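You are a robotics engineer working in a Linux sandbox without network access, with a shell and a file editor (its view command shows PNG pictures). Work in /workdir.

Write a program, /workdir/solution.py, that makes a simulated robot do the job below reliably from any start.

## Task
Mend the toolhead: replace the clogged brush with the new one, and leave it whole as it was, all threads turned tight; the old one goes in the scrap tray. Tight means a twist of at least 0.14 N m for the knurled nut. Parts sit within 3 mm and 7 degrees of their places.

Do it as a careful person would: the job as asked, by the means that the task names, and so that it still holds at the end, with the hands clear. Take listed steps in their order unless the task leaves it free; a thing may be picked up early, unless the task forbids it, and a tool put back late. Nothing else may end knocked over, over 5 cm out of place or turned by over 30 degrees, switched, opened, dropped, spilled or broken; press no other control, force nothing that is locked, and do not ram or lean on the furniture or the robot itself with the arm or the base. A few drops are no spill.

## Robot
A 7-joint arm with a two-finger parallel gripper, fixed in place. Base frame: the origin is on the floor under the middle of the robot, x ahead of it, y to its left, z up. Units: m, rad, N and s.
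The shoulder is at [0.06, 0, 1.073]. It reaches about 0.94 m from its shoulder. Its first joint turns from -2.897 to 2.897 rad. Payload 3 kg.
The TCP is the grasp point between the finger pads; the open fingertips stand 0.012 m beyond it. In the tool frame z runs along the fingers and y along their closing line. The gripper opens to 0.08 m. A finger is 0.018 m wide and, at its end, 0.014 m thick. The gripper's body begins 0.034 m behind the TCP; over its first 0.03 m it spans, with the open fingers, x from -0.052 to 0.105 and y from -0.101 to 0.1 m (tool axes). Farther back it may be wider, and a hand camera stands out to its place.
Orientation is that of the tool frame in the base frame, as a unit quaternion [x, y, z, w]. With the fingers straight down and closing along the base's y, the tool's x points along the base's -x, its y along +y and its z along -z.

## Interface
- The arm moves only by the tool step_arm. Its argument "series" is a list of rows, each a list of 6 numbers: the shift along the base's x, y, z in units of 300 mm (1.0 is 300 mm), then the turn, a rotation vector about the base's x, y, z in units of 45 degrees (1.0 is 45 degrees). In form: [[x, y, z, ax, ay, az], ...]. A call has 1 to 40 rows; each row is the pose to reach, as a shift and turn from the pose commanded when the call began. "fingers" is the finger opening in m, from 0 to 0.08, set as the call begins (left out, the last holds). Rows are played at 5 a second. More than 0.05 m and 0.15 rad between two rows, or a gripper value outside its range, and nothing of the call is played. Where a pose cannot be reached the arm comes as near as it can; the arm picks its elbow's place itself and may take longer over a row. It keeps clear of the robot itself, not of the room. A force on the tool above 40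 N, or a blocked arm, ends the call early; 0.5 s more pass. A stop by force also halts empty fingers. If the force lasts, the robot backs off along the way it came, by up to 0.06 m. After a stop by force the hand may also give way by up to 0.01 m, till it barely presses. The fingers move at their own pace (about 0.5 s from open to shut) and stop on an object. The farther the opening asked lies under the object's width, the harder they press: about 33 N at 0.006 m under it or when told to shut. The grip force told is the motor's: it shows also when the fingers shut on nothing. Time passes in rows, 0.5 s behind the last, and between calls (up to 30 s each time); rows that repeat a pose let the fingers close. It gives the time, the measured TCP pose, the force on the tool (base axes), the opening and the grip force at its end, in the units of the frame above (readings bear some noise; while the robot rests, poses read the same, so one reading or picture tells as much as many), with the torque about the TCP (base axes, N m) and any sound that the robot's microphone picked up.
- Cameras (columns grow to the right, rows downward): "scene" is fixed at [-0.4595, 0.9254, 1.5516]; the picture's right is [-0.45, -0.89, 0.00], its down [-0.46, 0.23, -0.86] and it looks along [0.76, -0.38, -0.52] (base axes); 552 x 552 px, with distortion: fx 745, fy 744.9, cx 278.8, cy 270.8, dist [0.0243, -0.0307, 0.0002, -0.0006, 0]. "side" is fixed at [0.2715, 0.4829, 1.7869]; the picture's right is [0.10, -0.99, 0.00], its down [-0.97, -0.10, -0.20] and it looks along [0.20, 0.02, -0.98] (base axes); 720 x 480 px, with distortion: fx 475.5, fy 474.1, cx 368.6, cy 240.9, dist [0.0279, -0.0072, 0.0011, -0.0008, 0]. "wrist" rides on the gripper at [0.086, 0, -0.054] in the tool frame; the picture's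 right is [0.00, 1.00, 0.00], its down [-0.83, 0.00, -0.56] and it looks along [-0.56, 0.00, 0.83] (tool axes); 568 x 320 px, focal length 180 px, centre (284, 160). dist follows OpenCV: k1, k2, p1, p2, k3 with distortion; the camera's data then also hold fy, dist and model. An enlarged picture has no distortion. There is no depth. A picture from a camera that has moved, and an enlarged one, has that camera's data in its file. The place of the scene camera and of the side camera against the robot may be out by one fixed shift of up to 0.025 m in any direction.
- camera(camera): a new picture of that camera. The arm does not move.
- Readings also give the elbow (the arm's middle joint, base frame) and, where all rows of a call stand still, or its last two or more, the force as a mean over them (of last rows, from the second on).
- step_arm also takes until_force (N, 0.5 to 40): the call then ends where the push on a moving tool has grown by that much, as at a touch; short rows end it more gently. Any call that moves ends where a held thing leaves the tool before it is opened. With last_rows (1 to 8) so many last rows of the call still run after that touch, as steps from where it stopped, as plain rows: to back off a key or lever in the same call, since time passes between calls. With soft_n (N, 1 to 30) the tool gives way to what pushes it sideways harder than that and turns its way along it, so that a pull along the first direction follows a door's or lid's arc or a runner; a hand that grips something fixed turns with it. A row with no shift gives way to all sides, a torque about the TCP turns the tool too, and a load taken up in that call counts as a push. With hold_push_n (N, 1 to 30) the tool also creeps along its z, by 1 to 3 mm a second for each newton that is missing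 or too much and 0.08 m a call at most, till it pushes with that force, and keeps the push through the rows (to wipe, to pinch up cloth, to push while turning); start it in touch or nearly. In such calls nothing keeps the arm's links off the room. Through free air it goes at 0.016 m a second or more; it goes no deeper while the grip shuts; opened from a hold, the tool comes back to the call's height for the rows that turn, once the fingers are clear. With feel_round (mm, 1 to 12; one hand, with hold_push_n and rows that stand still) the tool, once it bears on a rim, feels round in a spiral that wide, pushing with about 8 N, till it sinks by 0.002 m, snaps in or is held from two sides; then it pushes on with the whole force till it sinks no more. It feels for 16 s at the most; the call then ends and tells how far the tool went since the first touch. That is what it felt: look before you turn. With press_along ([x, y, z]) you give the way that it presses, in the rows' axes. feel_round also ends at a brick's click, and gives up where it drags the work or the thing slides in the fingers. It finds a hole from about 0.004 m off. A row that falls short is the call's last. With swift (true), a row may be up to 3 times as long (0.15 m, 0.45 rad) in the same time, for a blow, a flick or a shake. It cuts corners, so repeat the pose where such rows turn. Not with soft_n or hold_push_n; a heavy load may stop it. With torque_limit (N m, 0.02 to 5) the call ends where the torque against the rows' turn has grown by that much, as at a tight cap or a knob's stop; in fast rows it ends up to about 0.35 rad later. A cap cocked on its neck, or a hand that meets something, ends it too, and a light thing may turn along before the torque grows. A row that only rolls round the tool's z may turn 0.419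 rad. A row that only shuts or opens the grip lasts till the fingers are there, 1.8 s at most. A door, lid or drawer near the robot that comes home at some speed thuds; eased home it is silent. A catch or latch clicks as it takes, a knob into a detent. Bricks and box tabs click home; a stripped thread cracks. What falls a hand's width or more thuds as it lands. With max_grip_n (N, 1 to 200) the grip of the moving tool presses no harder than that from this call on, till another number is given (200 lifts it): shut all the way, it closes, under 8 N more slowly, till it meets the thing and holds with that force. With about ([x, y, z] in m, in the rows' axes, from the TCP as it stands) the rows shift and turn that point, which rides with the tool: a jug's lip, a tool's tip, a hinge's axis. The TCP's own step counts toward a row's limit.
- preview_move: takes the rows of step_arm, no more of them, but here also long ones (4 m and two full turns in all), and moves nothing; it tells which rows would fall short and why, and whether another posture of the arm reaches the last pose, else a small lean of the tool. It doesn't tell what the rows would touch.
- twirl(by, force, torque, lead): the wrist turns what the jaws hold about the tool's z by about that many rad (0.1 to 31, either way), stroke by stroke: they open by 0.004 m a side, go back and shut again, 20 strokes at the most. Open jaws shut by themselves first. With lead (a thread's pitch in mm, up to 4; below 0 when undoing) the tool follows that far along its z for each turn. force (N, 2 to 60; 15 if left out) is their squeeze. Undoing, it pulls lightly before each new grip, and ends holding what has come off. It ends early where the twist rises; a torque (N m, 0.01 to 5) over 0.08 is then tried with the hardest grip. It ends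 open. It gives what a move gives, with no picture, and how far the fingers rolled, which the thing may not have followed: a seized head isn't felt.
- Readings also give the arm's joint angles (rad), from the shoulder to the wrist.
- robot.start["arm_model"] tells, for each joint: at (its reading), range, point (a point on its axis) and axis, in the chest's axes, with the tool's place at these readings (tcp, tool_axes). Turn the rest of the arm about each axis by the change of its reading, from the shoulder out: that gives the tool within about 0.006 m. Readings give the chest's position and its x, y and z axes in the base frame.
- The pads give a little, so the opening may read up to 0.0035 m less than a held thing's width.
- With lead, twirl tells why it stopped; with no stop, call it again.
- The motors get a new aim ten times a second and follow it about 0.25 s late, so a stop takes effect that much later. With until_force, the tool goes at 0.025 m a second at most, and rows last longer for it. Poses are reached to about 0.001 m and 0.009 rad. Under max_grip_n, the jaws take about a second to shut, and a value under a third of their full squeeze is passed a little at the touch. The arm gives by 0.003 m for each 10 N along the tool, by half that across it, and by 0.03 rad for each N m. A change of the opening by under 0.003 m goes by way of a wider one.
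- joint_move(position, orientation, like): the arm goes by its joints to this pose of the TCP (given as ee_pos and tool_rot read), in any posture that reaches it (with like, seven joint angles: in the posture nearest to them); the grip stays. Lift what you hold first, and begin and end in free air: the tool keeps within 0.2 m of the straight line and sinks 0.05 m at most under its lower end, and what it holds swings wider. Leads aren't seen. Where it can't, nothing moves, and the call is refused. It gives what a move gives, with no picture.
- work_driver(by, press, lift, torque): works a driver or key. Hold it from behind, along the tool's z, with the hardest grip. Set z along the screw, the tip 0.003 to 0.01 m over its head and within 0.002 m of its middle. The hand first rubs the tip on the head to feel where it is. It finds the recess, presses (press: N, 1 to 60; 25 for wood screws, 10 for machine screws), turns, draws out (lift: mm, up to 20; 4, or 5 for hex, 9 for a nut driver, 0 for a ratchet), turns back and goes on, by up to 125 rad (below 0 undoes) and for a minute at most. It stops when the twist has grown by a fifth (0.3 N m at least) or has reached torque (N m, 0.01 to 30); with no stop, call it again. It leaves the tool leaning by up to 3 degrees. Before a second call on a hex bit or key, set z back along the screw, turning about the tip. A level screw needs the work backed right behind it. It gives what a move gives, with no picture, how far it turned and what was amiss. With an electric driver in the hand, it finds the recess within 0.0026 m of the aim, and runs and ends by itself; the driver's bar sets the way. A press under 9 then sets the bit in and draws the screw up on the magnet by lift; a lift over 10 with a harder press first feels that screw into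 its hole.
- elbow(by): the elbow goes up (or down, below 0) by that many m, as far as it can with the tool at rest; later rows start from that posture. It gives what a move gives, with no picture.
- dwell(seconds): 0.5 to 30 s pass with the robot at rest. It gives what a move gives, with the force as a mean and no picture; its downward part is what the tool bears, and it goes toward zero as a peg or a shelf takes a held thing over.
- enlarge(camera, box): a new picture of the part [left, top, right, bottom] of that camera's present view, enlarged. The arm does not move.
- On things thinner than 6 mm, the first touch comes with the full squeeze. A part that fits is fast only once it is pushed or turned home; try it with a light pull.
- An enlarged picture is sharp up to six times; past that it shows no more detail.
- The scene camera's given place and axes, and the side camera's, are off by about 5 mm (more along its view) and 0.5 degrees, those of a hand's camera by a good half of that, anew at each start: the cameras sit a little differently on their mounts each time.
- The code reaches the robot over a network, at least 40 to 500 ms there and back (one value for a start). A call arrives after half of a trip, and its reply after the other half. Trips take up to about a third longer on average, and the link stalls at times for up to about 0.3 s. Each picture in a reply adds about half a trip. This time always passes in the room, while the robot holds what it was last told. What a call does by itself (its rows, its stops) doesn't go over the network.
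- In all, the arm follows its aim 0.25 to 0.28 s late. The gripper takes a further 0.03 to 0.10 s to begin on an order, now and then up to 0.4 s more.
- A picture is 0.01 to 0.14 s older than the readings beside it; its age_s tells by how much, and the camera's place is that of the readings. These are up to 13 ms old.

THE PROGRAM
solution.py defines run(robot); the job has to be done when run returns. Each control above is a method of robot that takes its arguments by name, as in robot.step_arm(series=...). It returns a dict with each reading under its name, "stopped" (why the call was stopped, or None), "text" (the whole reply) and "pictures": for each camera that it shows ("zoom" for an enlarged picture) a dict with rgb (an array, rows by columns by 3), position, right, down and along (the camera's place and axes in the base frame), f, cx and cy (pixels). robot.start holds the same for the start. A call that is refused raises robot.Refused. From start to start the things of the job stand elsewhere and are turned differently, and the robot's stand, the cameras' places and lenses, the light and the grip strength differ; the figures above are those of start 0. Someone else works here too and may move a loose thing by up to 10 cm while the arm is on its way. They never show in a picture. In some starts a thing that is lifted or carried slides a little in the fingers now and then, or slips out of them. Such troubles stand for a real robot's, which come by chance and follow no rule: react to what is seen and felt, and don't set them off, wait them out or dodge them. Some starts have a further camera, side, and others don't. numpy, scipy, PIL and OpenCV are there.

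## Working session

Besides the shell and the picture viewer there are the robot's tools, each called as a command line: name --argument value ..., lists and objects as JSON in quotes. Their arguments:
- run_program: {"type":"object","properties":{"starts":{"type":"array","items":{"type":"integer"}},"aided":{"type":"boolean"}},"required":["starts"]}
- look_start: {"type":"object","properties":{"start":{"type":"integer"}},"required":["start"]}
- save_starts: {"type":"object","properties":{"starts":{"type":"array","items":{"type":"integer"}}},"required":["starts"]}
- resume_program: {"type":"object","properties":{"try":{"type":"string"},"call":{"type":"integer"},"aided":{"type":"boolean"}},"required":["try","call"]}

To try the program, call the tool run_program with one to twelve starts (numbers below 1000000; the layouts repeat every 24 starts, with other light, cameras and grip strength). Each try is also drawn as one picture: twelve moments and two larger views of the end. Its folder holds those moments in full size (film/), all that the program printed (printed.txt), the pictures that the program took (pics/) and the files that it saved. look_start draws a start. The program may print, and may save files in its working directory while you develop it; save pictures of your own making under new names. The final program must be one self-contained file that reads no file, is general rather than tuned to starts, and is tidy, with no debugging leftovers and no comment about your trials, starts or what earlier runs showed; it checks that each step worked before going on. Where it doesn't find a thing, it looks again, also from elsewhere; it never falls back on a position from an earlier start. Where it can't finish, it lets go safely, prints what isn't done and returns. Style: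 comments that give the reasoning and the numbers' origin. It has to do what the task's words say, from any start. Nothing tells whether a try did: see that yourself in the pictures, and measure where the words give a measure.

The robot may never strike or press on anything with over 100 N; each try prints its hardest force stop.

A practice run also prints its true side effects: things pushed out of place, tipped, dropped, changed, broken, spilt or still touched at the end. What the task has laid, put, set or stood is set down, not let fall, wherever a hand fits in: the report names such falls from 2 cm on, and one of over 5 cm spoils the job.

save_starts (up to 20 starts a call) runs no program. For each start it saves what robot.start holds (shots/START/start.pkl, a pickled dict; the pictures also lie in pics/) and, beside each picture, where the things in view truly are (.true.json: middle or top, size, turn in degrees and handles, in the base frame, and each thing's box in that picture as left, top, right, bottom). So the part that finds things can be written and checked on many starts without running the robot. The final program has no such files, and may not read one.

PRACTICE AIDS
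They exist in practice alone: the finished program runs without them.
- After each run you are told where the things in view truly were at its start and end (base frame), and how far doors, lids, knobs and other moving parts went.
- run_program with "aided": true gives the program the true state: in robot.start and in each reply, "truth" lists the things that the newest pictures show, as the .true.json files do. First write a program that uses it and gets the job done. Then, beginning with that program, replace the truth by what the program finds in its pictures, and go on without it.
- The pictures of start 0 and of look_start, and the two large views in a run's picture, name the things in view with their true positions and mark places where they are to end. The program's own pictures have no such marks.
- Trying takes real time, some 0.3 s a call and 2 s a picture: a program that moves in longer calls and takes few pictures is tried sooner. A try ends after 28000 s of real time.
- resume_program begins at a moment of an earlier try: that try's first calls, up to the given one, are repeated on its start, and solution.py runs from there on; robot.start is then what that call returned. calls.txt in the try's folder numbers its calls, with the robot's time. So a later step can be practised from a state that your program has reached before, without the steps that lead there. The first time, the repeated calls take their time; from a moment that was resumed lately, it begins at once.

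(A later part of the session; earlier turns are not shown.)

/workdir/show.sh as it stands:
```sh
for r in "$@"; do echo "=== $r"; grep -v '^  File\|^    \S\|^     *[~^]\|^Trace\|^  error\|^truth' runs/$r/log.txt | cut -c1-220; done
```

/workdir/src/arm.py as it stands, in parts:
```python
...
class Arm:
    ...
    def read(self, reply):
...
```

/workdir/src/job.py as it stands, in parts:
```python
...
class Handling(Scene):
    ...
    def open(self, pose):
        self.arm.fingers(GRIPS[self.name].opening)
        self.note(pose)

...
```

```bash
cd /workdir && bash show.sh 031_start72 | sed -n 1,150p | cut -c1-200
```

```text
=== 031_start72
key 72 [('park nut', 1)]
== look_round call 0 t 0 real 0 cpu 1 
== cap_off call 20 t 65 real 153 cpu 32 
  #23 at [0.4746 0.4743 0.8721] yaw 174 (rel 125) tilt 0 slack 0.173
  #24 measure cap ok sup 0.75  d=[ 0.3 -0.1  0. ] err [ 0.9  0.2 -0.5] tilt 0/0
  #34 shut ['cap'] w 0.0433 [-0.     -0.      0.0777]
   #35 step_arm p=[0.4747, 0.4742, 0.8782] w=0.0433/38.4 F=[0.9, 0.1, -0.6]  {'heard': 'pop'}
   #37 dwell p=[0.4752, 0.4747, 0.8816] w=0.0433/37.6 F=[-0.08, -0.01, -0.44]  
== park cap call 42 t 106 real 201 cpu 34 
  #45 at [0.2603 0.6998 0.8178] yaw 159 (rel 85) tilt -0 slack 0.073
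  #46 held cap sup 0.86 dfoot=[-1.  -0.4 -0.6] swing 0.005 side 0.001 err [ 1.8  0.6 -0.3] tilt 0/0
  #51 held cap sup 0.85 dfoot=[-0.1  0.   0. ] swing -0.001 side 0.001 err [0.7 0.  0.2] tilt 0/0
   #54 step_arm p=[0.2608, 0.6994, 0.8178] w=0.0433/38.1 F=[0.1, -0.3, 1.6] stopped in row 1: TOUCH 
   #55 step_arm p=[0.2607, 0.6993, 0.8178] w=0.0433/38.2 F=[-0.3, 0.0, 0.7] stopped in row 1: TOUCH 
  #55 lowered cap off [-0.2  0.5  0.6]
  #58 measure cap ok sup 0.79  d=[0.9 0.4 0. ] err [0.9 0.3 0.5] tilt 0/0
== nut_off call 58 t 138 real 248 cpu 37 
  #62 at [0.4746 0.4743 0.8631] yaw -36 (rel -85) tilt 0 slack 0.173
  #63 measure nut ok sup 0.96  d=[-0.8  0.1  0. ] err [-0.2  0.4  0.1] tilt 0/0
  #71 shut ['nut'] w 0.0312 [ 0.0009 -0.      0.0508]
   #75 dwell p=[0.4745, 0.4745, 0.8727] w=0.0307/37.0 F=[-0.08, -0.01, -2.04]  
   #77 step_arm p=[0.475, 0.4748, 0.8642] w=0.0307/36.6 F=[0.4, 0.3, -1.9] stopped in row 1: TOUCH 
  #82 shut ['nut'] w 0.0314 [-0.      0.      0.0507]
   #86 dwell p=[0.4745, 0.4744, 0.8731] w=0.0314/37.8 F=[-0.15, 0.05, -2.23]  
   #88 step_arm p=[0.4745, 0.4747, 0.8653] w=0.0314/37.9 F=[0.2, -0.3, -0.2] stopped in row 1: TOUCH 
  #93 shut ['nut'] w 0.0313 [-0.0005  0.      0.0491]
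   #97 dwell p=[0.4744, 0.4747, 0.8731] w=0.0315/37.6 F=[-0.18, 0.27, -1.89]  
   #99 step_arm p=[0.4742, 0.4745, 0.8652] w=0.0315/38.0 F=[-0.1, -0.1, -2.0] stopped in row 1: TOUCH 
   #100 step_arm p=[0.4741, 0.4747, 0.8649] w=0.0315/37.7 F=[-0.8, 0.0, -1.6] stopped in row 1: TOUCH 
  #104 shut ['nut'] w 0.0309 [ 0.     -0.      0.0479]
   #108 dwell p=[0.4749, 0.4748, 0.8733] w=0.0309/37.7 F=[-0.19, 0.29, -1.8]  
   #110 step_arm p=[0.4747, 0.4742, 0.8649] w=0.0309/37.9 F=[0.0, 0.0, 0.5] stopped in row 1: TOUCH 
   #111 step_arm p=[0.4747, 0.4743, 0.8649] w=0.0309/38.5 F=[-1.0, 0.4, 0.9] stopped in row 1: TOUCH 
  #116 shut ['nut'] w 0.0314 [0.0006 0.     0.0466]
   #120 dwell p=[0.4754, 0.4731, 0.873] w=0.0314/38.3 F=[-0.04, 0.04, -0.37]  
== park nut call 124 t 331 real 530 cpu 38 
   #125 INJECTED DROP at [0.52, 0.4172, 0.9697]
Trouble: a part slipped from the fingers
   #128 dwell p=[0.5203, 0.4171, 0.9697] w=0.0000/28.6 F=[0.01, 0.02, 0.03]  
   #130 elbow [0.1977, 0.1162, 1.3445] [0.661, 0.328, 0.082, 1.897, -0.037, 0.925, -3.124] None
   #130 elbow p=[0.5203, 0.4171, 0.9697] w=0.0555/0.1 F=[0.5, -0.6, -0.5]  {'out of reach, approached as far as the arm can': 'row 1'}
== find nut call 130 t 343 real 544 cpu 39 lost ['nut']
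  #133 glance moved=False {'nut': 'err [-127.4   66.3  189.1] tilt 0/90'}
  #135 glance moved=False {'nut': 'err [-127.4   66.3  189.1] tilt 0/90'}
  #135 on_posts nut []
  #135 on_floor nut r=0.200 [([0.651, 0.352, 0.756], 'err [2.5 1.2 0.3] tilt 90/90')]
  #141 on_floor nut r=0.012 [([0.647, 0.352, 0.756], 'err [-1.5  1.2  0.3] tilt 90/90')]
  #141 locate nut ok sup 0.89  d=[ 109.5  -56.  -167.5] err [ 1.5 -0.  -0.2] tilt 90/90
== take buffer call 141 t 372 real 576 cpu 45 
  #143 at [0.4746 0.4743 0.8401] yaw -46 (rel -95) tilt 50 slack 0.159
  #144 measure buffer ok sup 0.97 [0.78 0.68] d=[ 1.9 -0.8 -0. ] err [ 0.6  0.5 -0.1] tilt 0/0
  #156 shut ['buffer', 'sleeve'] w 0.0201 [-0.0089 -0.      0.0084]
== rings_on call 160 t 407 real 613 cpu 45 
  #165 at [0.3639 0.4867 0.8143] yaw 113 (rel 55) tilt 50 slack 0.105
  #166 measure new brush ok sup 0.96  d=[ 0.2 -0.2  0. ] err [ 0.4  0.8 -0.4] tilt 0/0
  #167 held buffer sup 0.98 dfoot=[ 0.5 -0.4 -0.4] swing 0.027 side 0.003 err [0.5 0.5 0.1] tilt 2/0
  #173 held buffer sup 0.96 dfoot=[-0.3 -0.1 -0. ] swing 0.006 side 0.007 err [ 1.   0.7 -0.3] tilt 1/2
   #184 step_arm p=[0.3636, 0.4864, 0.8143] w=0.0201/38.1 F=[-0.7, 0.4, 1.5] stopped in row 1: TOUCH 
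   #185 step_arm p=[0.3635, 0.4866, 0.8143] w=0.0201/37.9 F=[-1.4, 0.1, 2.8] stopped in row 1: TOUCH 
  #185 lowered buffer off [-0.1  0.1  0.5]
  #189 measure buffer ok sup 0.92 [0.91 0.91] d=[ 0.5 -0.8 -0. ] err [ 0.8 -0.  -0.1] tilt 0/0
== take old brush call 189 t 456 real 696 cpu 48 
  #192 at [0.4746 0.4743 0.8601] yaw 94 (rel 45) tilt -45 slack 0.249
  #193 measure old brush ok sup 0.90  d=[ 1.7 -1.2  0. ] err [ 1.3 -0.9 -0.4] tilt 0/0
  #204 shut ['old brush'] w 0.0069 [ 0.0634 -0.      0.0636]
== into_tray call 211 t 494 real 730 cpu 50 
  #212 held old brush sup 0.84 dfoot=[ 0.3 -0.2 -0.2] swing -0.003 side -0.001 err [ 1.3 -1.1 -0.8] tilt 0/0
  #216 at [0.7269 0.3947 0.7611] yaw 185 (rel 154) tilt 35 slack 0.094
  #217 measure tray ok sup 0.89  d=[ 0.8 -1.8  0. ] err [ 0.6  0.5 -0.8] tilt 0/0
  #218 held old brush sup 0.90 dfoot=[ 0.  -0.1 -0.3] swing -0.002 side -0.000 err [1.2 0.9 0.9] tilt 81/80
   #228 step_arm p=[0.7278, 0.3926, 0.7633] w=0.0069/38.2 F=[-0.4, -1.2, 1.2] stopped in row 1: TOUCH 
   #229 step_arm p=[0.7277, 0.3929, 0.7632] w=0.0069/37.6 F=[-0.2, -0.4, 1.4] stopped in row 1: TOUCH 
  #234 measure old brush ok sup 0.86  d=[-3.  -1.8  0. ] err [ 0.6 -0.7  1.5] tilt 96/96
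== take new brush call 234 t 541 real 787 cpu 54 
  #237 glance moved=True {'tray': 'err [-30.1   9.6  -0.8] tilt 0/0'}
  #238 glance moved=False {'tray': 'err [-30.1   9.6  -0.8] tilt 0/0'}
  #238 at [0.3656 0.4835 0.8431] yaw 73 (rel 15) tilt 0 slack 0.230
  #239 measure new brush ok sup 0.88 [0.83 0.97] d=[-1.   1.8  0. ] err [ 0.7  0.4 -0.4] tilt 0/0
  #248 shut ['new brush', 'buffer', 'sleeve'] w 0.0057 [ 0.0002 -0.      0.1   ]
== brush_in call 256 t 588 real 852 cpu 63 
  #258 glance moved=True {}
  #259 at [0.4747 0.4744 0.8701] yaw 34 (rel -15) tilt -0 slack 0.173
  #260 measure dock ok sup 1.00  d=[-0.  -0.1 -0. ] err [0.6 0.2 0.1] tilt 0/0
  #261 held new brush sup 0.65 dfoot=[ 0.2 -0.5 -0.5] swing -0.001 side 0.003 err [ 0.2 -0.4 -0.5] tilt 0/0
  #267 held new brush sup 0.68 dfoot=[ 0.2 -0.1 -0.3] swing 0.000 side 0.004 err [ 0.3 -0.2 -0.1] tilt 0/0
   #276 step_arm p=[0.4754, 0.4753, 0.87] w=0.0057/38.5 F=[0.3, 0.4, 1.0] stopped in row 1: TOUCH 
   #277 step_arm p=[0.4753, 0.4753, 0.87] w=0.0057/38.2 F=[-1.2, -0.2, 0.1] stopped in row 1: TOUCH 
  #277 lowered new brush off [0.4 0.5 0.7]
  #280 measure new brush ok sup 0.79 [0.78 0.8 ] d=[ 1.   0.4 -0. ] err [ 0.6 -0.4 -0.4] tilt 0/0
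== take nut call 280 t 626 real 937 cpu 71 
     best cost 6.6 [ 0.6583  0.3463  0.7558 -0.4846  0.    ]
     best cost 7.7 [ 0.6583  0.3463  0.7558 -0.4846  0.25  ]
     best cost 7.6 [ 0.6583  0.3463  0.7558 -0.4846 -0.25  ]
     best cost 7.7 [0.6406 0.3556 0.7564 2.6569 0.5   ]
     best cost 8.6 [0.6406 0.3556 0.7564 2.6569 0.8   ]
  #282 at [0.6583 0.3463 0.7558] yaw -28 (rel -58) tilt 0 slack 0.102
  #283 measure nut ok sup 0.93  d=[ 0.2  1.7 -0. ] err [ 0.7  0.6 -0.2] tilt 90/90
  #300 shut ['nut'] w 0.0342 [0.0317 0.     0.0009]
== lay_handy nut call 308 t 679 real 996 cpu 72 
  #309 held nut sup 0.61 dfoot=[ 0.9 -0.1 -1.3] swing -0.024 side 0.000 err [1.9 1.1 0.6] tilt 91/90
  #312 glance moved=False {'tray': 'err [ 298.    37.  -186.8] tilt 0/1'}
  #312 at [0.5618 0.3666 0.7563] yaw 140 (rel 104) tilt -1 slack 0.170
  #313 held nut sup 0.65 dfoot=[ 0.1 -0.6 -0.2] swing -0.019 side 0.000 err [-0.8 -0.5  0.3] tilt 91/89
   #323 step_arm p=[0.5618, 0.3668, 0.7573] w=0.0342/37.5 F=[0.2, 0.2, 0.8] stopped in row 1: TOUCH 
   #324 step_arm p=[0.5618, 0.3666, 0.7572] w=0.0342/37.8 F=[0.6, -1.2, -0.7] stopped in row 1: TOUCH 
  #327 measure nut ok sup 0.91  d=[3.3 0.7 0. ] err [1.2 0.5 0.3] tilt 90/90
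== take nut call 327 t 717 real 1061 cpu 74 
     best cost 8.2 [0.5655 0.3668 0.7564 2.4533 0.8   ]
  #329 glance moved=False {'tray': 'err [301.   37.   -0.8] tilt 0/0'}
  #329 at [0.5655 0.3668 0.7563] yaw 141 (rel 105) tilt 0 slack 0.167
  #330 measure nut ok sup 0.91  d=[0.1 0.1 0. ] err [1.3 0.5 0.3] tilt 90/90
   #340 step_arm p=[0.5662, 0.3675, 0.7822] w=0.0550/0.1 F=[-0.8, -0.2, 2.2] stopped in row 1: TOUCH 
   #341 step_arm p=[0.566, 0.3676, 0.7822] w=0.0550/0.4 F=[-0.7, -0.5, 1.8] stopped in row 1: TOUCH 
Trouble: the hand met something on its way down
   #349 elbow [0.2208, 0.1113, 1.3327] [0.593, 0.386, 0.037, 1.911, -0.021, 0.845, -1.806] None
   #349 elbow p=[0.5663, 0.3672, 0.9348] w=0.0700/0.0 F=[-0.1, 0.3, 0.8]  {'out of reach, approached as far as the arm can': 'row 1'}
== take nut call 349 t 753 real 1088 cpu 75 
     best cost 8.1 [0.5655 0.3669 0.7564 2.452  0.8   ]
  #352 glance moved=False {'tray': 'err [301.   37.   -0.8] tilt 0/0'}
  #352 at [0.581  0.3542 0.7563] yaw -40 (rel -74) tilt 0 slack 0.162
  #353 measure nut ok sup 0.89  d=[-1.7  0.5 -0. ] err [-0.4  1.1  0.3] tilt 90/90
   #364 step_arm p=[0.5801, 0.3553, 0.7821] w=0.0551/0.7 F=[-0.8, -0.5, 2.3] stopped in row 1: TOUCH 
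   #365 step_arm p=[0.5801, 0.3554, 0.7822] w=0.0548/0.6 F=[0.2, 0.4, 1.3] stopped in row 1: TOUCH 
Trouble: the hand met something on its way down
   #373 elbow [0.1994, 0.1516, 1.3258] [1.004, 0.44, -0.44, 1.881, 0.237, 0.874, 1.136] None
   #373 elbow p=[0.5809, 0.3557, 0.9349] w=0.0699/0.1 F=[0.0, 0.2, -0.1]  {'out of reach, approached as far as the arm can': 'row 1'}
== take nut call 373 t 799 real 1121 cpu 76 
     best cost 8.4 [0.5639 0.3675 0.7564 2.45   0.8   ]
     best cost 3.5 [0.5639 0.3675 0.7563 2.45   0.    ]
     best cost 1.9 [0.5639 0.3675 0.7563 2.45   0.25  ]
  #376 glance moved=False {'tray': 'err [301.   37.   -0.8] tilt 0/0'}
  #376 at [0.5639 0.3675 0.7563] yaw 140 (rel 104) tilt 14 slack 0.176
  #377 measure nut ok sup 0.94  d=[ 1.1 -0.4 -0. ] err [0.7 0.7 0.3] tilt 90/90
   #388 step_arm p=[0.5654, 0.3684, 0.7802] w=0.0549/0.1 F=[0.3, 0.0, 0.4] stopped in row 1: TOUCH 
   #389 step_arm p=[0.5654, 0.3679, 0.7801] w=0.0549/0.2 F=[-0.4, -0.3, 1.0] stopped in row 1: TOUCH 
Trouble: the hand met something on its way down
   #397 elbow [0.2061, 0.1221, 1.3377] [0.71, 0.368, -0.037, 1.95, -0.323, 0.803, -1.548] None
   #397 elbow p=[0.565, 0.3676, 0.937] w=0.0699/0.0 F=[0.3, -0.2, -0.2]  {'out of reach, approached as far as the arm can': 'row 1'}
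== take nut call 397 t 845 real 1156 cpu 78 
     best cost 8.0 [0.565  0.3671 0.7564 2.4499 0.8   ]
     best cost 3.3 [0.565  0.3671 0.7563 2.4499 0.    ]
     best cost 2.4 [ 0.5804  0.3544  0.7563 -0.6917  0.25  ]
  #400 glance moved=False {'tray': 'err [303.   39.   -0.8] tilt 0/0'}
  #400 at [0.565  0.3671 0.7563] yaw 140 (rel 104) tilt -14 slack 0.153
  #401 measure nut ok sup 0.87  d=[ 0.8 -0.5  0. ] err [1.4 0.2 0.3] tilt 90/90
   #413 step_arm p=[0.5657, 0.3668, 0.784] w=0.0547/0.4 F=[-0.1, 0.7, 1.5] stopped in row 1: TOUCH 
   #414 step_arm p=[0.5656, 0.3667, 0.784] w=0.0547/0.1 F=[0.2, 0.0, 0.7] stopped in row 1: TOUCH 
Trouble: the hand met something on its way down
   #422 elbow [0.2394, 0.0952, 1.3244] [0.419, 0.422, 0.169, 1.848, 0.215, 0.958, -2.007] None
```

```bash
cd /workdir && bash show.sh 031_start82 | grep -n "INJECTED" ; bash show.sh 031_start82 | awk '/INJECTED/{f=1} f' | sed -n 1,70p | cut -c1-200
```

```text
89:   #318 INJECTED DROP at [0.4585, 0.3765, 0.9664]
   #318 INJECTED DROP at [0.4585, 0.3765, 0.9664]
Trouble: a part slipped from the fingers
   #321 dwell p=[0.4587, 0.3763, 0.9663] w=0.0000/25.2 F=[-0.17, 0.05, 0.03]  
   #323 elbow [0.131, 0.1045, 1.3751] [1.382, 0.162, -0.635, 2.19, 0.124, 0.822, -0.588] None
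   #323 elbow p=[0.4587, 0.3763, 0.9663] w=0.0552/0.1 F=[-0.1, 0.9, 0.1]  {'out of reach, approached as far as the arm can': 'row 1'}
== find nut call 323 t 685 real 975 cpu 61 lost ['nut']
  #326 glance moved=False {'nut': 'err [-101.3  164.   180.7] tilt 0/180'}
  #328 glance moved=False {'nut': 'err [-101.3  164.   180.7] tilt 0/180'}
  #328 on_posts nut []
  #328 on_floor nut r=0.200 [([0.559, 0.211, 0.762], 'err [-1.1 -1.1 -0.4] tilt 0/180')]
  #332 on_floor nut r=0.012 [([0.561, 0.211, 0.762], 'err [ 0.9 -1.1 -0.4] tilt 0/180')]
  #332 locate nut ok sup 0.96  d=[ 100.6 -164.7 -137.3] err [-0.4 -0.8 -0.7] tilt 180/180
== take nut call 332 t 709 real 997 cpu 66 
  #336 at [0.5595 0.2112 0.7773] yaw -32 (rel -55) tilt -34 slack 0.292
  #337 measure nut ok sup 0.99  d=[-0.6  0.7  0. ] err [-1.1 -0.1 -0.7] tilt 180/180
  #352 shut ['nut'] w 0.0309 [-0.0035 -0.     -0.0046]
== lay_handy nut call 360 t 757 real 1050 cpu 68 
  #361 held nut sup 1.00 dfoot=[ 0.3  0.1 -2.1] swing -0.003 side 0.002 err [-1.3  1.2 -0.1] tilt 180/180
     best cost 3.1 [ 0.4977  0.2976  0.759  -0.512   0.9691]
     best cost 3.4 [ 0.754   0.1258  0.759  -1.2833  0.9691]
     best cost 2.7 [ 0.739   0.1208  0.759  -1.2861  0.9691]
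     best cost 6.9 [ 0.774   0.1308  0.759  -1.2821  0.9691]
     best cost 3.8 [ 0.5143  0.2986  0.759  -0.8751  0.9691]
     best cost 1.1 [ 0.7091  0.1208  0.759  -1.2772  0.9691]
  #364 at [0.7091 0.1208 0.759 ] yaw -73 (rel -84) tilt 56 slack 0.075
  #365 held nut sup 0.99 dfoot=[-0.1 -0.   0.1] swing -0.002 side 0.002 err [ 0.6 -0.8  1.8] tilt 90/90
   #374 step_arm p=[0.7094, 0.1211, 0.7575] w=0.0309/31.9 F=[-0.5, -0.7, 1.2] stopped in row 1: TOUCH 
   #375 step_arm p=[0.7088, 0.1211, 0.7575] w=0.0309/32.3 F=[-1.2, 0.1, 0.8] stopped in row 1: TOUCH 
  #380 measure nut ok sup 0.90  d=[-1.3 -0.8  0. ] err [-0.2 -0.9 -0.2] tilt 90/90
== take nut call 380 t 802 real 1114 cpu 70 
     best cost 5.0 [0.701  0.1437 0.7559 1.857  0.8   ]
  #382 at [0.701  0.1437 0.7558] yaw 106 (rel 94) tilt 0 slack 0.136
  #383 measure nut ok sup 0.93  d=[ 0.3  0.3 -0. ] err [ 0.  -0.6 -0.2] tilt 90/90
  #397 shut ['nut'] w 0.0305 [ 0.0318  0.     -0.0008]
== lay_handy nut call 405 t 845 real 1163 cpu 71 
  #406 held nut sup 0.95 dfoot=[-0.8  0.1 -1.2] swing -0.002 side -0.000 err [-0.  -1.   0.5] tilt 91/90
  #408 at [0.4792 0.3118 0.7539] yaw 131 (rel 94) tilt -0 slack 0.266
  #409 held nut sup 0.93 dfoot=[ 0.1 -0.  -0. ] swing -0.001 side -0.000 err [-0.2 -0.9  0.1] tilt 90/90
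   #417 step_arm p=[0.48, 0.3117, 0.7547] w=0.0305/31.7 F=[0.5, 0.7, 1.0] stopped in row 1: TOUCH 
   #418 step_arm p=[0.48, 0.3117, 0.7547] w=0.0305/32.0 F=[-0.5, 0.3, 0.3] stopped in row 1: TOUCH 
  #421 measure nut ok sup 0.88  d=[-9.2 -9.8  0. ] err [-0.1 -1.9 -0.2] tilt 90/90
== take nut call 421 t 877 real 1214 cpu 73 
     best cost 9.5 [0.4693 0.3027 0.7559 2.2789 0.8   ]
  #423 at [0.4693 0.3027 0.7558] yaw 131 (rel 94) tilt 0 slack 0.280
  #424 measure nut ok sup 0.93  d=[0.7 0.8 0. ] err [ 0.5 -1.2 -0.2] tilt 90/90
  #437 shut ['nut'] w 0.0311 [ 0.0322 -0.      0.0005]
== lay_handy nut call 445 t 918 real 1256 cpu 74 
  #446 held nut sup 0.94 dfoot=[-1.8  0.  -0.1] swing 0.007 side -0.000 err [-1.2  0.8  0.1] tilt 90/90
  #449 at [0.4796 0.3112 0.7559] yaw 131 (rel 94) tilt 0 slack 0.267
  #450 held nut sup 0.89 dfoot=[ 0.1 -0.  -0. ] swing 0.001 side -0.000 err [-1.1  0.3  0.1] tilt 90/90
   #458 step_arm p=[0.4813, 0.3105, 0.7564] w=0.0311/31.8 F=[0.0, 0.0, -0.1] stopped in row 1: TOUCH 
   #459 step_arm p=[0.4798, 0.3108, 0.7562] w=0.0311/31.9 F=[0.3, 0.6, -0.1] stopped in row 1: TOUCH 
  #462 measure nut ok sup 0.95  d=[ 1.2 -2.3  0. ] err [ 0.2 -0.4 -0.2] tilt 90/90
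== take nut call 462 t 948 real 1289 cpu 76 
     best cost 9.5 [0.4797 0.3102 0.7559 2.2817 0.8   ]
  #465 at [0.4797 0.3102 0.7558] yaw 131 (rel 94) tilt 0 slack 0.267
  #466 measure nut ok sup 0.93  d=[0.4 0.1 0. ] err [ 0.7 -0.3 -0.2] tilt 90/90
  #484 shut ['nut'] w 0.0306 [ 0.0312 -0.      0.0002]
== lay_handy nut call 492 t 996 real 1327 cpu 78 
  #493 held nut sup 0.94 dfoot=[-0.7  0.  -0.9] swing -0.002 side -0.000 err [-0.  -0.2  0.8] tilt 90/90
  #494 at [0.4795 0.3113 0.755 ] yaw 131 (rel 94) tilt 0 slack 0.267
  #495 held nut sup 0.93 dfoot=[ 0.1  0.  -0. ] swing 0.000 side -0.000 err [ 0.  -0.2  0.7] tilt 90/90
   #505 step_arm p=[0.4796, 0.312, 0.756] w=0.0306/31.9 F=[-1.5, 0.5, 0.3] stopped in row 1: TOUCH 
   #506 step_arm p=[0.4797, 0.312, 0.756] w=0.0306/32.2 F=[-1.6, 0.0, 0.2] stopped in row 1: TOUCH 
  #509 measure nut ok sup 0.93  d=[ 0.3 -1.2  0. ] err [ 0.4 -1.3 -0.2] tilt 90/90
== take nut call 509 t 1026 real 1356 cpu 81 
     best cost 9.3 [0.4789 0.3113 0.7559 2.2786 0.8   ]
  #510 at [0.4789 0.3113 0.7558] yaw 131 (rel 94) tilt 0 slack 0.267
  #511 measure nut ok sup 0.95  d=[0.2 0.8 0. ] err [ 0.5 -0.6 -0.2] tilt 90/90
  #525 shut ['nut'] w 0.0309 [ 0.0323  0.     -0.0005]
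```

```bash
cd /workdir && for r in 031_start75 031_start98 031_start76 031_start78; do echo "=== $r"; bash show.sh $r | grep -B7 -A14 "a part slipped" | cut -c1-190; done; bash show.sh 031_start98 | grep -B12 -A14 "not where it was put" | cut -c1-190;  bash show.sh 031_start78 | grep -B3 -m1 "out of reach$" | cut -c1-190
```

```text
=== 031_start75
  #52 lowered cap off [-0.3  0.6  0.8]
  #55 measure cap ok sup 0.65  d=[0.9 0.1 0. ] err [0.8 0.2 0.1] tilt 0/0
== nut_off call 55 t 116 real 227 cpu 33 
  #58 at [0.4742 0.4735 0.8627] yaw -36 (rel -85) tilt 0 slack 0.174
  #59 measure nut ok sup 0.92  d=[ 0.2 -0.3  0. ] err [ 0.4 -0.8 -0.3] tilt 0/0
  #68 shut ['nut'] w 0.0311 [-0.0008 -0.      0.0509]
   #72 dwell p=[0.4739, 0.4732, 0.8737] w=0.0060/27.7 F=[0.06, -0.08, 0.11]  
Trouble: a part slipped from the fingers
   #73 dwell p=[0.4739, 0.4732, 0.8737] w=0.0060/27.8 F=[0.23, -0.11, 0.01]  
   #78 elbow [0.1987, 0.1431, 1.33] [0.742, 0.4, 0.12, 1.894, -0.058, 0.853, -3.011] None
   #78 elbow p=[0.4736, 0.4737, 0.9341] w=0.0551/0.0 F=[-0.2, -0.7, -0.9]  {'out of reach, approached as far as the arm can': 'row 1'}
== find nut call 78 t 164 real 305 cpu 34 lost ['nut']
  #84 on_posts nut [([0.474, 0.474, 0.836], 'err [ 0.2 -0.5  0.7] tilt 0/0')]
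  #90 locate nut ok sup 0.92  d=[ 1.   0.7 -9.3] err [ 0.3 -1.1  0.4] tilt 0/0
== nut_off call 90 t 190 real 327 cpu 36 
  #93 at [0.4742 0.4735 0.8627] yaw -36 (rel -85) tilt 0 slack 0.174
  #94 measure nut ok sup 0.94  d=[-0.1  0.2 -0. ] err [ 0.2 -1.   0.4] tilt 0/0
  #103 shut ['nut'] w 0.0317 [-0.0006 -0.      0.0496]
   #107 dwell p=[0.4736, 0.474, 0.8729] w=0.0317/27.3 F=[0.47, -0.25, -1.94]  
   #109 step_arm p=[0.4734, 0.4741, 0.8637] w=0.0317/28.7 F=[-0.3, -0.4, -1.5] stopped in row 1: TOUCH 
  #115 shut ['nut'] w 0.0316 [-0.0001 -0.      0.0495]
   #119 dwell p=[0.4736, 0.4745, 0.8716] w=0.0316/27.8 F=[0.94, -1.49, -1.99]  
=== 031_start98
   #126 dwell p=[0.4388, 0.5087, 0.8735] w=0.0317/28.2 F=[0.04, 0.03, -0.43]  
== park nut call 130 t 306 real 533 cpu 45 
  #133 glance moved=True {'tray': 'err [-11.1   5.1  -0.3] tilt 0/0'}
  #134 glance moved=False {'tray': 'err [-11.1   5.1  -0.3] tilt 0/0'}
  #134 at [0.3148 0.575  0.7875] yaw 211 (rel 145) tilt 0 slack 0.169
  #135 held nut sup 0.95 dfoot=[-0.1 -0.2 -0.4] swing 0.018 side 0.001 err [ 1.1  0.4 -0. ] tilt 1/1
   #138 step_arm p=[0.3133, 0.574, 0.8628] w=0.0002/21.7 F=[-0.2, -0.4, 0.2] stopped in row 3: the held thing left the tool {'heard': 'thud'}
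Trouble: a part slipped from the fingers
   #139 dwell p=[0.3135, 0.5743, 0.8633] w=0.0002/21.8 F=[-0.03, -0.02, 0.04]  
   #144 elbow [0.1773, 0.162, 1.3313] [0.782, 0.415, 0.405, 1.909, -0.23, 0.846, -2.375] None
   #144 elbow p=[0.3133, 0.5742, 0.9359] w=0.0554/0.1 F=[0.2, 0.3, 0.2]  {'out of reach, approached as far as the arm can': 'row 1'}
== find nut call 144 t 327 real 556 cpu 48 lost ['nut']
  #146 glance moved=False {'tray': 'err [-11.1   5.1  -0.3] tilt 0/0'}
  #148 glance moved=True {}
  #148 on_posts nut [([0.439, 0.509, 0.835], 'err [126.9 -65.2  72.6] tilt 0/0')]
  #154 locate nut NO sup 0.33  d=[121.9 -71.   -7.5] err [124.5 -70.3  69.2] tilt 1/0
  #154 on_floor nut r=0.200 [([0.314, 0.575, 0.763], 'err [2.3 1.  0.6] tilt 0/0')]
  #159 on_floor nut r=0.012 [([0.312, 0.573, 0.763], 'err [ 0.3 -1.   0.6] tilt 0/0')]
  #159 locate nut ok sup 0.83  d=[ -1.4  -1.1 -76.9] err [ 0.9 -0.1 -0.2] tilt 0/0
== take buffer call 159 t 362 real 595 cpu 53 
  #161 at [0.4389 0.5088 0.8406] yaw -22 (rel -75) tilt 50 slack 0.100
  #162 measure buffer ok sup 0.87 [0.8 0.6] d=[ 2.   0.3 -0. ] err [ 0.9 -1.   0.4] tilt 0/0
=== 031_start76
  #22 at [0.5804 0.5806 0.8778] yaw 223 (rel 175) tilt 17 slack 0.080
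  #23 measure cap ok sup 0.76  d=[-0.6  0.2 -0. ] err [-0.2  0.8  0.1] tilt 0/0
  #35 shut ['cap'] w 0.0434 [-0.0253 -0.      0.0788]
   #36 step_arm p=[0.581, 0.581, 0.8829] w=0.0434/26.8 F=[-0.5, 0.6, -0.6]  {'heard': 'pop'}
   #38 dwell p=[0.5809, 0.5809, 0.8873] w=0.0434/26.5 F=[0.09, -0.06, -0.53]  
== park cap call 43 t 93 real 192 cpu 27 
   #44 INJECTED DROP at [0.6182, 0.5182, 1.0076]
Trouble: a part slipped from the fingers
   #47 dwell p=[0.6179, 0.5179, 1.0068] w=0.0000/13.8 F=[0.21, 0.02, -0.04]  
   #49 elbow [0.2556, 0.1484, 1.2916] [0.567, 0.59, 0.241, 1.494, -0.286, 0.794, -2.712] None
   #49 elbow p=[0.6178, 0.518, 1.007] w=0.0702/0.0 F=[0.1, 0.2, -0.1]  {'out of reach, approached as far as the arm can': 'row 1'}
== find cap call 49 t 104 real 203 cpu 27 lost ['cap']
  #51 glance moved=False {'cap': 'err [346.3 338.8 956.5] tilt 0/90'}
  #54 glance moved=False {'cap': 'err [346.3 338.8 956.5] tilt 0/90'}
  #54 on_posts cap []
  #54 on_floor cap r=0.200 [([0.562, 0.568, 0.766], 'err [291.1 388.9 743.7] tilt 90/90'), ([0.647, 0.703, 0.763], 'err [376.1 523.9 740.7] tilt 90/90'), ([0.587, 0.548, 0.766], 'err [316.1 
  #59 on_floor cap r=0.012 [([0.566, 0.568, 0.766], 'err [295.1 388.9 743.7] tilt 90/90')]
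  #59 locate cap NO sup 0.30  d=[ -12.6   16.1 -162.7] err [294.1 392.5 739.1] tilt 90/90
  #59 locate cap NO sup 0.27  d=[ -93.3   87.3 -151.7] err [293.6 390.4 750.2] tilt 90/90
  #64 on_floor cap r=0.012 []
  #68 on_floor cap r=0.012 [([0.583, 0.552, 0.766], 'err [312.1 372.9 743.7] tilt 90/90')]
  #68 locate cap NO sup 0.38  d=[   1.1    0.3 -164.9] err [308.8 377.8 736.3] tilt 91/90
=== 031_start78
  #22 at [0.5452 0.6155 0.8772] yaw 227 (rel 175) tilt 17 slack 0.076
  #23 measure cap ok sup 0.68  d=[-0.1 -0.   0. ] err [ 1.2  0.4 -0.5] tilt 0/0
  #34 shut ['cap'] w 0.0437 [-0.0245  0.      0.0793]
   #35 step_arm p=[0.5451, 0.6146, 0.8836] w=0.0437/34.2 F=[0.2, 0.9, -0.5]  {'heard': 'pop'}
   #37 dwell p=[0.5458, 0.6147, 0.8869] w=0.0437/34.0 F=[0.15, -0.24, -0.47]  
== park cap call 42 t 80 real 161 cpu 24 
   #43 INJECTED DROP at [0.6154, 0.5121, 1.0066]
Trouble: a part slipped from the fingers
   #46 dwell p=[0.6152, 0.512, 1.0065] w=0.0001/24.1 F=[-0.03, -0.01, 0.07]  
   #48 elbow [0.2558, 0.1372, 1.2974] [0.515, 0.578, 0.298, 1.522, -0.323, 0.791, -2.737] None
   #48 elbow p=[0.6152, 0.512, 1.0065] w=0.0700/0.1 F=[-0.1, 0.5, 0.1]  {'out of reach, approached as far as the arm can': 'row 1'}
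== find cap call 48 t 90 real 174 cpu 24 lost ['cap']
  #51 glance moved=False {'cap': 'err [ -27.7 -131.1  215.9] tilt 0/90'}
  #53 glance moved=False {'cap': 'err [ -27.7 -131.1  215.9] tilt 0/90'}
  #53 on_posts cap []
  #53 on_floor cap r=0.200 [([0.645, 0.642, 0.762], 'err [ 2.3 -1.4  0.1] tilt 90/90'), ([0.595, 0.607, 0.765], 'err [-47.7 -36.4   3.1] tilt 90/90'), ([0.525, 0.602, 0.765], 'err [-117.7  -
  #57 on_floor cap r=0.012 [([0.643, 0.644, 0.762], 'err [0.3 0.6 0.1] tilt 90/90')]
  #57 locate cap ok sup 0.64  d=[  57.6   86.2 -161.8] err [ 0.7  0.7 -0.3] tilt 90/90
== nut_off call 57 t 118 real 208 cpu 35 
  #59 at [0.5452 0.6155 0.8631] yaw -33 (rel -85) tilt 0 slack 0.019
  #60 measure nut ok sup 0.92  d=[-0.1 -0.6  0. ] err [0.1 0.9 0.1] tilt 0/0
  #69 shut ['nut'] w 0.0308 [-0.0002  0.      0.0513]
  #23 measure cap ok sup 0.62  d=[ 0.3  0.3 -0. ] err [ 1.2  0.  -0.1] tilt 0/0
  #32 shut ['cap'] w 0.0438 [0.0001 0.     0.0786]
   #33 step_arm p=[0.4392, 0.5092, 0.8786] w=0.0438/28.3 F=[-0.6, 0.6, -1.1]  {'heard': 'pop'}
   #35 dwell p=[0.4393, 0.5092, 0.883] w=0.0438/28.4 F=[-0.02, -0.3, -0.5]  
== park cap call 40 t 84 real 198 cpu 31 
  #43 at [0.71   0.2701 0.8191] yaw 208 (rel 185) tilt -0 slack 0.097
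  #44 held cap sup 0.20 dfoot=[-0.7 -0.7 -0.3] swing 0.008 side 0.004 err [  0.1   0.1 -36.1] tilt 1/1
  #48 held cap sup 0.16 dfoot=[-0.5 -0.1 -0.4] swing 0.007 side 0.004 err [  0.1  -0.4 -35.6] tilt 0/0
   #51 step_arm p=[0.7099, 0.2702, 0.8185] w=0.0438/28.7 F=[0.2, 0.2, 0.5] stopped in row 1: TOUCH 
   #52 step_arm p=[0.7101, 0.2702, 0.8185] w=0.0438/28.0 F=[0.2, -0.2, 0.9] stopped in row 1: TOUCH 
  #52 lowered cap off [-0.4  0.4 -0.2]
  #55 measure cap NO sup 0.39  d=[ 1.4  0.4 -0. ] err [1.4 0.5 0.9] tilt 0/0
Trouble: the cap is not where it was put
   #59 elbow [0.3045, 0.0655, 1.2786] [0.178, 0.634, 0.267, 1.527, -0.178, 1.009, -3.126] None
   #59 elbow p=[0.7103, 0.2695, 0.9354] w=0.0799/0.0 F=[-0.8, 0.9, -0.2]  {'out of reach, approached as far as the arm can': 'row 1'}
== find cap call 59 t 118 real 246 cpu 37 lost ['cap']
  #63 on_posts cap []
  #63 on_floor cap r=0.200 [([0.71, 0.27, 0.795], 'err [-0.   0.1  1. ] tilt 0/0')]
  #67 on_floor cap r=0.012 [([0.71, 0.27, 0.795], 'err [-0.   0.1  1. ] tilt 0/0')]
  #67 locate cap ok sup 0.55  d=[ 0.2 -0.3 -2.8] err [ 0.3 -0.2 -1.8] tilt 0/0
== nut_off call 67 t 143 real 272 cpu 44 
  #70 at [0.4389 0.5088 0.8636] yaw -32 (rel -85) tilt 0 slack 0.169
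  #71 measure nut ok sup 0.89  d=[-0.8 -0.  -0. ] err [ 0.1 -0.3  0.5] tilt 0/0
  #78 shut ['nut'] w 0.0309 [ 0.0008 -0.      0.0508]
   #82 dwell p=[0.439, 0.5087, 0.8727] w=0.0309/27.9 F=[-0.84, 0.52, -1.89]  
   #84 step_arm p=[0.439, 0.5086, 0.8646] w=0.0309/28.2 F=[-0.5, -0.1, 0.4] stopped in row 1: TOUCH 
  #89 shut ['nut'] w 0.0316 [-0.0004 -0.      0.0493]
   #353 twirl p=[0.5449, 0.6159, 0.861] w=0.0491/0.0 F=[-0.14, 0.18, -0.23] the twist at the wrist rose to the torque asked for {'fingers rolled': 6.842, 'strokes': 5}
  #359 locate nut ok sup 0.94  d=[ 0.   0.1 -5.8] err [ 0.3  0.4 -0.2] tilt 0/0
== take cap call 359 t 707 real 1092 cpu 60 
Trouble: the place is out of reach
```

```bash
cd /workdir && bash show.sh 031_start80 | grep -B8 -A14 "fingers missed" | cut -c1-190; bash show.sh 031_start80 | grep -A60 "a part slipped" | cut -c1-190;
```

```text
  #258 held new brush sup 0.73 dfoot=[ 0.1  0.1 -0. ] swing -0.000 side -0.001 err [-0.2 -1.1 -1.1] tilt 0/0
   #267 step_arm p=[0.4742, 0.474, 0.8684] w=0.0063/43.7 F=[0.7, -0.7, 0.6] stopped in row 1: TOUCH 
   #268 step_arm p=[0.4743, 0.474, 0.8684] w=0.0063/42.7 F=[0.6, 0.1, 0.7] stopped in row 1: TOUCH 
  #268 lowered new brush off [ 1.   0.8 -0.5]
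  #273 measure new brush ok sup 0.69 [0.83 0.75] d=[ 1.4 -0.1 -0. ] err [-0.  -0.9 -0.1] tilt 0/0
== take nut call 273 t 528 real 840 cpu 52 
  #275 at [0.4122 0.5981 0.7864] yaw 95 (rel 35) tilt 0 slack 0.104
  #276 measure nut ok sup 0.84  d=[-0.2 -0.3 -0. ] err [-0.  -1.3  0.4] tilt 0/0
Trouble: the fingers missed the nut
   #293 elbow [0.2233, 0.1876, 1.2868] [0.721, 0.616, 0.387, 1.587, -0.262, 0.993, -0.459] None
   #293 elbow p=[0.4112, 0.5969, 0.9356] w=0.0150/0.0 F=[-0.2, 0.1, 0.1]  {'out of reach, approached as far as the arm can': 'row 1'}
== find nut call 293 t 562 real 870 cpu 55 lost ['nut']
  #296 glance moved=True {}
== take nut call 296 t 565 real 875 cpu 56 
  #299 at [0.5115 0.6064 0.7864] yaw 18 (rel -35) tilt 0 slack 0.042
  #300 measure nut ok sup 0.81  d=[-0.7 -0.3 -0. ] err [-0.2 -0.9  0.4] tilt 0/0
  #316 shut ['nut'] w 0.0306 [0.0007 0.     0.0464]
== nut_on call 324 t 608 real 929 cpu 60 
  #327 at [0.4743 0.4734 0.8588] yaw 14 (rel -35) tilt 0 slack 0.174
  #328 measure dock ok sup 0.98  d=[0.3 0.1 0. ] err [-0.1  0.3  0.4] tilt 0/0
  #329 held nut sup 0.96 dfoot=[-0.4  0.3 -1.3] swing 0.008 side -0.003 err [-0.8 -0.2  1. ] tilt 1/1
   #342 step_arm p=[0.4736, 0.4734, 0.8861] w=0.0306/43.1 F=[-0.3, -0.5, -0.3] stopped in row 1: TOUCH 
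   #345 step_arm p=[0.4746, 0.4738, 0.8642] w=0.0306/42.5 F=[-0.1, 0.1, 0.5] stopped in row 1: TOUCH 
Trouble: a part slipped from the fingers
   #397 dwell p=[0.2898, 0.6316, 1.0021] w=0.0000/32.2 F=[-0.2, -0.15, 0.07]  
   #399 elbow [0.1382, 0.196, 1.3243] [1.175, 0.438, 0.058, 1.644, -0.031, 1.061, 1.384] None
   #399 elbow p=[0.2898, 0.6316, 1.0021] w=0.0704/0.0 F=[0.2, 0.4, -0.3]  {'out of reach, approached as far as the arm can': 'row 1'}
== find cap call 399 t 819 real 1216 cpu 67 lost ['cap']
  #401 glance moved=False {'cap': 'err [ 56.5 -13.4 217. ] tilt 0/90'}
  #404 glance moved=False {'tray': 'err [ 2.   5.7 -0.5] tilt 0/0', 'cap': 'err [ 56.5 -13.4 217. ] tilt 0/90'}
  #404 on_posts cap []
  #404 on_floor cap r=0.200 [([0.23, 0.647, 0.762], 'err [-3.5  1.7  0.4] tilt 90/90'), ([0.465, 0.492, 0.765], 'err [ 231.5 -153.3    3.4] tilt 90/90')]
  #409 on_floor cap r=0.012 [([0.232, 0.645, 0.762], 'err [-1.5 -0.3  0.4] tilt 90/90')]
  #409 locate cap ok sup 0.65  d=[  -4.3    0.5 -162.8] err [-0.8 -0.6 -0.2] tilt 90/90
== take cap call 409 t 848 real 1245 cpu 76 
  #412 glance moved=False {'tray': 'err [ 2.   5.7 -0.5] tilt 0/0'}
  #412 at [0.2014 0.6514 0.7618] yaw 167 (rel 89) tilt 46 slack 0.098
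  #413 measure cap ok sup 0.63  d=[-0.3 -0.5 -0. ] err [-1.1 -1.  -0.2] tilt 90/90
  #427 shut ['cap'] w 0.0421 [0.0596 0.     0.0625]
== cap_on call 435 t 894 real 1281 cpu 77 
  #438 glance moved=False {'tray': 'err [ 2.   5.7 -0.5] tilt 0/0'}
  #438 at [0.4745 0.4731 0.8807] yaw 164 (rel 115) tilt -44 slack 0.093
  #439 measure dock NO sup 0.00  d=[-6. -6.  0.] err [-6.1 -6.7  0.4] tilt 0/0
  #440 held cap sup 0.60 dfoot=[ 0.1  0.2 -0.5] swing 0.000 side -0.001 err [ 0.5 -0.6  0.2] tilt 0/0
   #462 step_arm p=[0.4744, 0.4737, 0.8826] w=0.0421/43.2 F=[0.9, -0.3, 0.3] stopped in row 1: TOUCH 
   #463 step_arm p=[0.4743, 0.4735, 0.8813] w=0.0421/42.3 F=[0.6, -0.9, -2.1] stopped in row 1: TOUCH {'heard': 'snap'}
   #464 step_arm p=[0.4743, 0.4736, 0.8812] w=0.0421/42.7 F=[-0.4, 0.4, -0.2] stopped in row 1: TOUCH 
  #464 lowered cap off [ 0.6 -0.1  0.8]
  #470 measure cap ok sup 0.70  d=[-0.4 -0.4  0. ] err [-0.5 -1.1 -0.2] tilt 0/0
  #473 glance moved=False {'tray': 'err [ 2.   5.7 -0.5] tilt 0/0'}
  #473 at [0.4735 0.4729 0.8724] yaw 94 (rel 45) tilt 0 slack 0.175
  #474 measure cap ok sup 0.74  d=[-0.2 -0.2  0. ] err [-0.7 -1.3 -0.2] tilt 0/0
  #481 shut ['cap'] w 0.0435 [ 0.0004 -0.      0.0786]
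   #482 step_arm p=[0.4735, 0.4732, 0.8731] w=0.0435/43.1 F=[-0.2, -1.7, 0.6] stopped in row 5: TOUCH 
   #485 dwell p=[0.4736, 0.4725, 0.8824] w=0.0435/43.0 F=[-2.79, 0.35, -3.61]  
   #487 step_arm p=[0.4736, 0.4727, 0.873] w=0.0435/43.3 F=[-1.6, 0.1, -0.4] stopped in row 1: TOUCH 
  #490 measure cap ok sup 0.73  d=[ 0.4 -0.5  0. ] err [ 0.3 -1.2 -0.2] tilt 0/0
== last_look call 490 t 964 real 1370 cpu 82 
  #493 glance moved=False {'tray': 'err [ 2.   5.7 -0.5] tilt 0/0'}
  #494 measure tray ok sup 0.73  d=[-1.1 -6.4  0. ] err [ 0.9 -0.7 -0.5] tilt 0/0
  #495 measure old brush ok sup 0.84  d=[-2.4  1.2  0. ] err [-0.1 -1.7  1.8] tilt 96/96
== end call 495 t 969 real 1377 cpu 83 
The toolhead is mended, and the old brush is in the tray.
real 1379.3388636112213
```

View /workdir/runs/031_start98/sheet0.jpg

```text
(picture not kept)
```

```bash
cd /workdir && cat > /tmp/s1.py <<'E'
import glob,re,os
n=0
for f in sorted(glob.glob('runs/0[23]*_start*/log.txt')):
    L=open(f).read().split('\n')
    if not any('park cap' in l or 'cap_off' in l for l in L): continue
    n+=1
    for i,l in enumerate(L):
        if 'slipped' in l and l.startswith(('Trouble','Slipped')):
            if any('INJECTED' in x for x in L[max(i-3,0):i]): continue
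            step=[x for x in L[:i] if x.startswith('==')][-1:]
            last=[x for x in L[:i] if ' p=[' in x][-1]
            after=[x for x in L[i:i+40] if ('locate' in x and ' ok ' in x) or 'glance' in x and 'err' in x][:2]
            print(f.split('/')[1],step and step[0][:30],'|',last.strip()[:130]); 
            for a in after: print('       ',a.strip()[:150])
print(n)
E
python /tmp/s1.py
```

```text
024_start2 == park cap call 38 t 92 real  | #39 step_arm p=[0.2531, 0.6229, 1.0075] w=0.0001/19.8 F=[0.1, -0.3, 1.2] stopped in row 13: the held thing left the tool {'heard':
        #43 glance moved=False {'cap': 'err [-37.3 -19.  214.7] tilt 0/90'}
        #45 glance moved=False {'cap': 'err [-37.3 -19.  214.7] tilt 0/90'}
025_start1 == take nut call 267 t 481 rea | #288 step_arm p=[0.5169, 0.4795, 0.9013] w=0.0000/29.7 F=[0.9, -0.5, 0.5] stopped in row 2: the held thing left the tool
        #294 glance moved=False {'block': 'err [ 5.3 -2.   0.6] tilt 0/0', 'nut': 'err [ 11.1 -17.4 115.6] tilt 0/0'}
        #296 glance moved=False {'block': 'err [ 5.3 -2.   0.6] tilt 0/0', 'nut': 'err [ 11.1 -17.4 115.6] tilt 0/0'}
028_start27 == park cap call 71 t 147 real | #78 step_arm p=[0.2398, 0.6008, 0.9009] w=0.0000/27.3 F=[-0.1, 0.4, 0.2] stopped in row 3: the held thing left the tool
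        #84 glance moved=False {'cap': 'err [ 78.  -47.5 107.5] tilt 0/90'}
        #86 glance moved=False {'cap': 'err [ 78.  -47.5 107.5] tilt 0/90'}
028_start28 == park cap call 37 t 82 real  | #43 step_arm p=[0.7336, 0.2507, 0.9513] w=0.0000/27.8 F=[0.0, 0.6, -0.1] stopped in row 3: the held thing left the tool {'heard': 
        #47 glance moved=False {'cap': 'err [205.2 171.  899.2] tilt 0/90'}
        #50 glance moved=False {'cap': 'err [205.2 171.  899.2] tilt 0/90'}
028_start29 == take buffer call 129 t 348  | #126 step_arm p=[0.5297, 0.4396, 0.7868] w=0.0315/29.3 F=[0.4, -0.9, 0.5] stopped in row 1: TOUCH
        #162 locate sleeve ok sup 0.90 [0.68] d=[ -1.8  -0.6 -41.5] err [ 0.1  0.6 -1. ] tilt 0/0
        #171 locate buffer ok sup 0.99 [0.87] d=[ -1.4  -0.  -40.7] err [ 0.5  0.1 -0.2] tilt 1/0
028_start34 == park cap call 40 t 92 real  | #41 step_arm p=[0.626, 0.1534, 1.0095] w=0.0001/23.6 F=[0.0, -0.5, 0.5] stopped in row 19: the held thing left the tool {'heard': 
        #45 glance moved=False {'cap': 'err [274.7 253.  957. ] tilt 0/90'}
        #48 glance moved=False {'cap': 'err [274.7 253.  957. ] tilt 0/90'}
029_start51 == park cap call 39 t 79 real  | #40 step_arm p=[0.714, 0.3695, 1.0022] w=0.0000/29.5 F=[-0.2, 0.2, 0.1] stopped in row 15: the held thing left the tool {'heard': 
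        #45 glance moved=False {'cap': 'err [-42.1 -62.4 216.6] tilt 0/90'}
        #48 glance moved=False {'cap': 'err [-42.1 -62.4 216.6] tilt 0/90'}
029_start52 == park cap call 41 t 72 real  | #48 step_arm p=[0.8256, 0.2562, 0.8644] w=0.0001/24.1 F=[0.1, 0.0, 2.1] stopped in row 2: TOUCH
        #65 locate cap ok sup 0.62  d=[  3.9   2.  -41.9] err [0.6 0.4 0.1] tilt 0/0
031_start75 == nut_off call 55 t 116 real  | #72 dwell p=[0.4739, 0.4732, 0.8737] w=0.0060/27.7 F=[0.06, -0.08, 0.11]
        #90 locate nut ok sup 0.92  d=[ 1.   0.7 -9.3] err [ 0.3 -1.1  0.4] tilt 0/0
031_start98 == park nut call 130 t 306 rea | #138 step_arm p=[0.3133, 0.574, 0.8628] w=0.0002/21.7 F=[-0.2, -0.4, 0.2] stopped in row 3: the held thing left the tool {'heard':
        #146 glance moved=False {'tray': 'err [-11.1   5.1  -0.3] tilt 0/0'}
        #159 locate nut ok sup 0.83  d=[ -1.4  -1.1 -76.9] err [ 0.9 -0.1 -0.2] tilt 0/0
65
```

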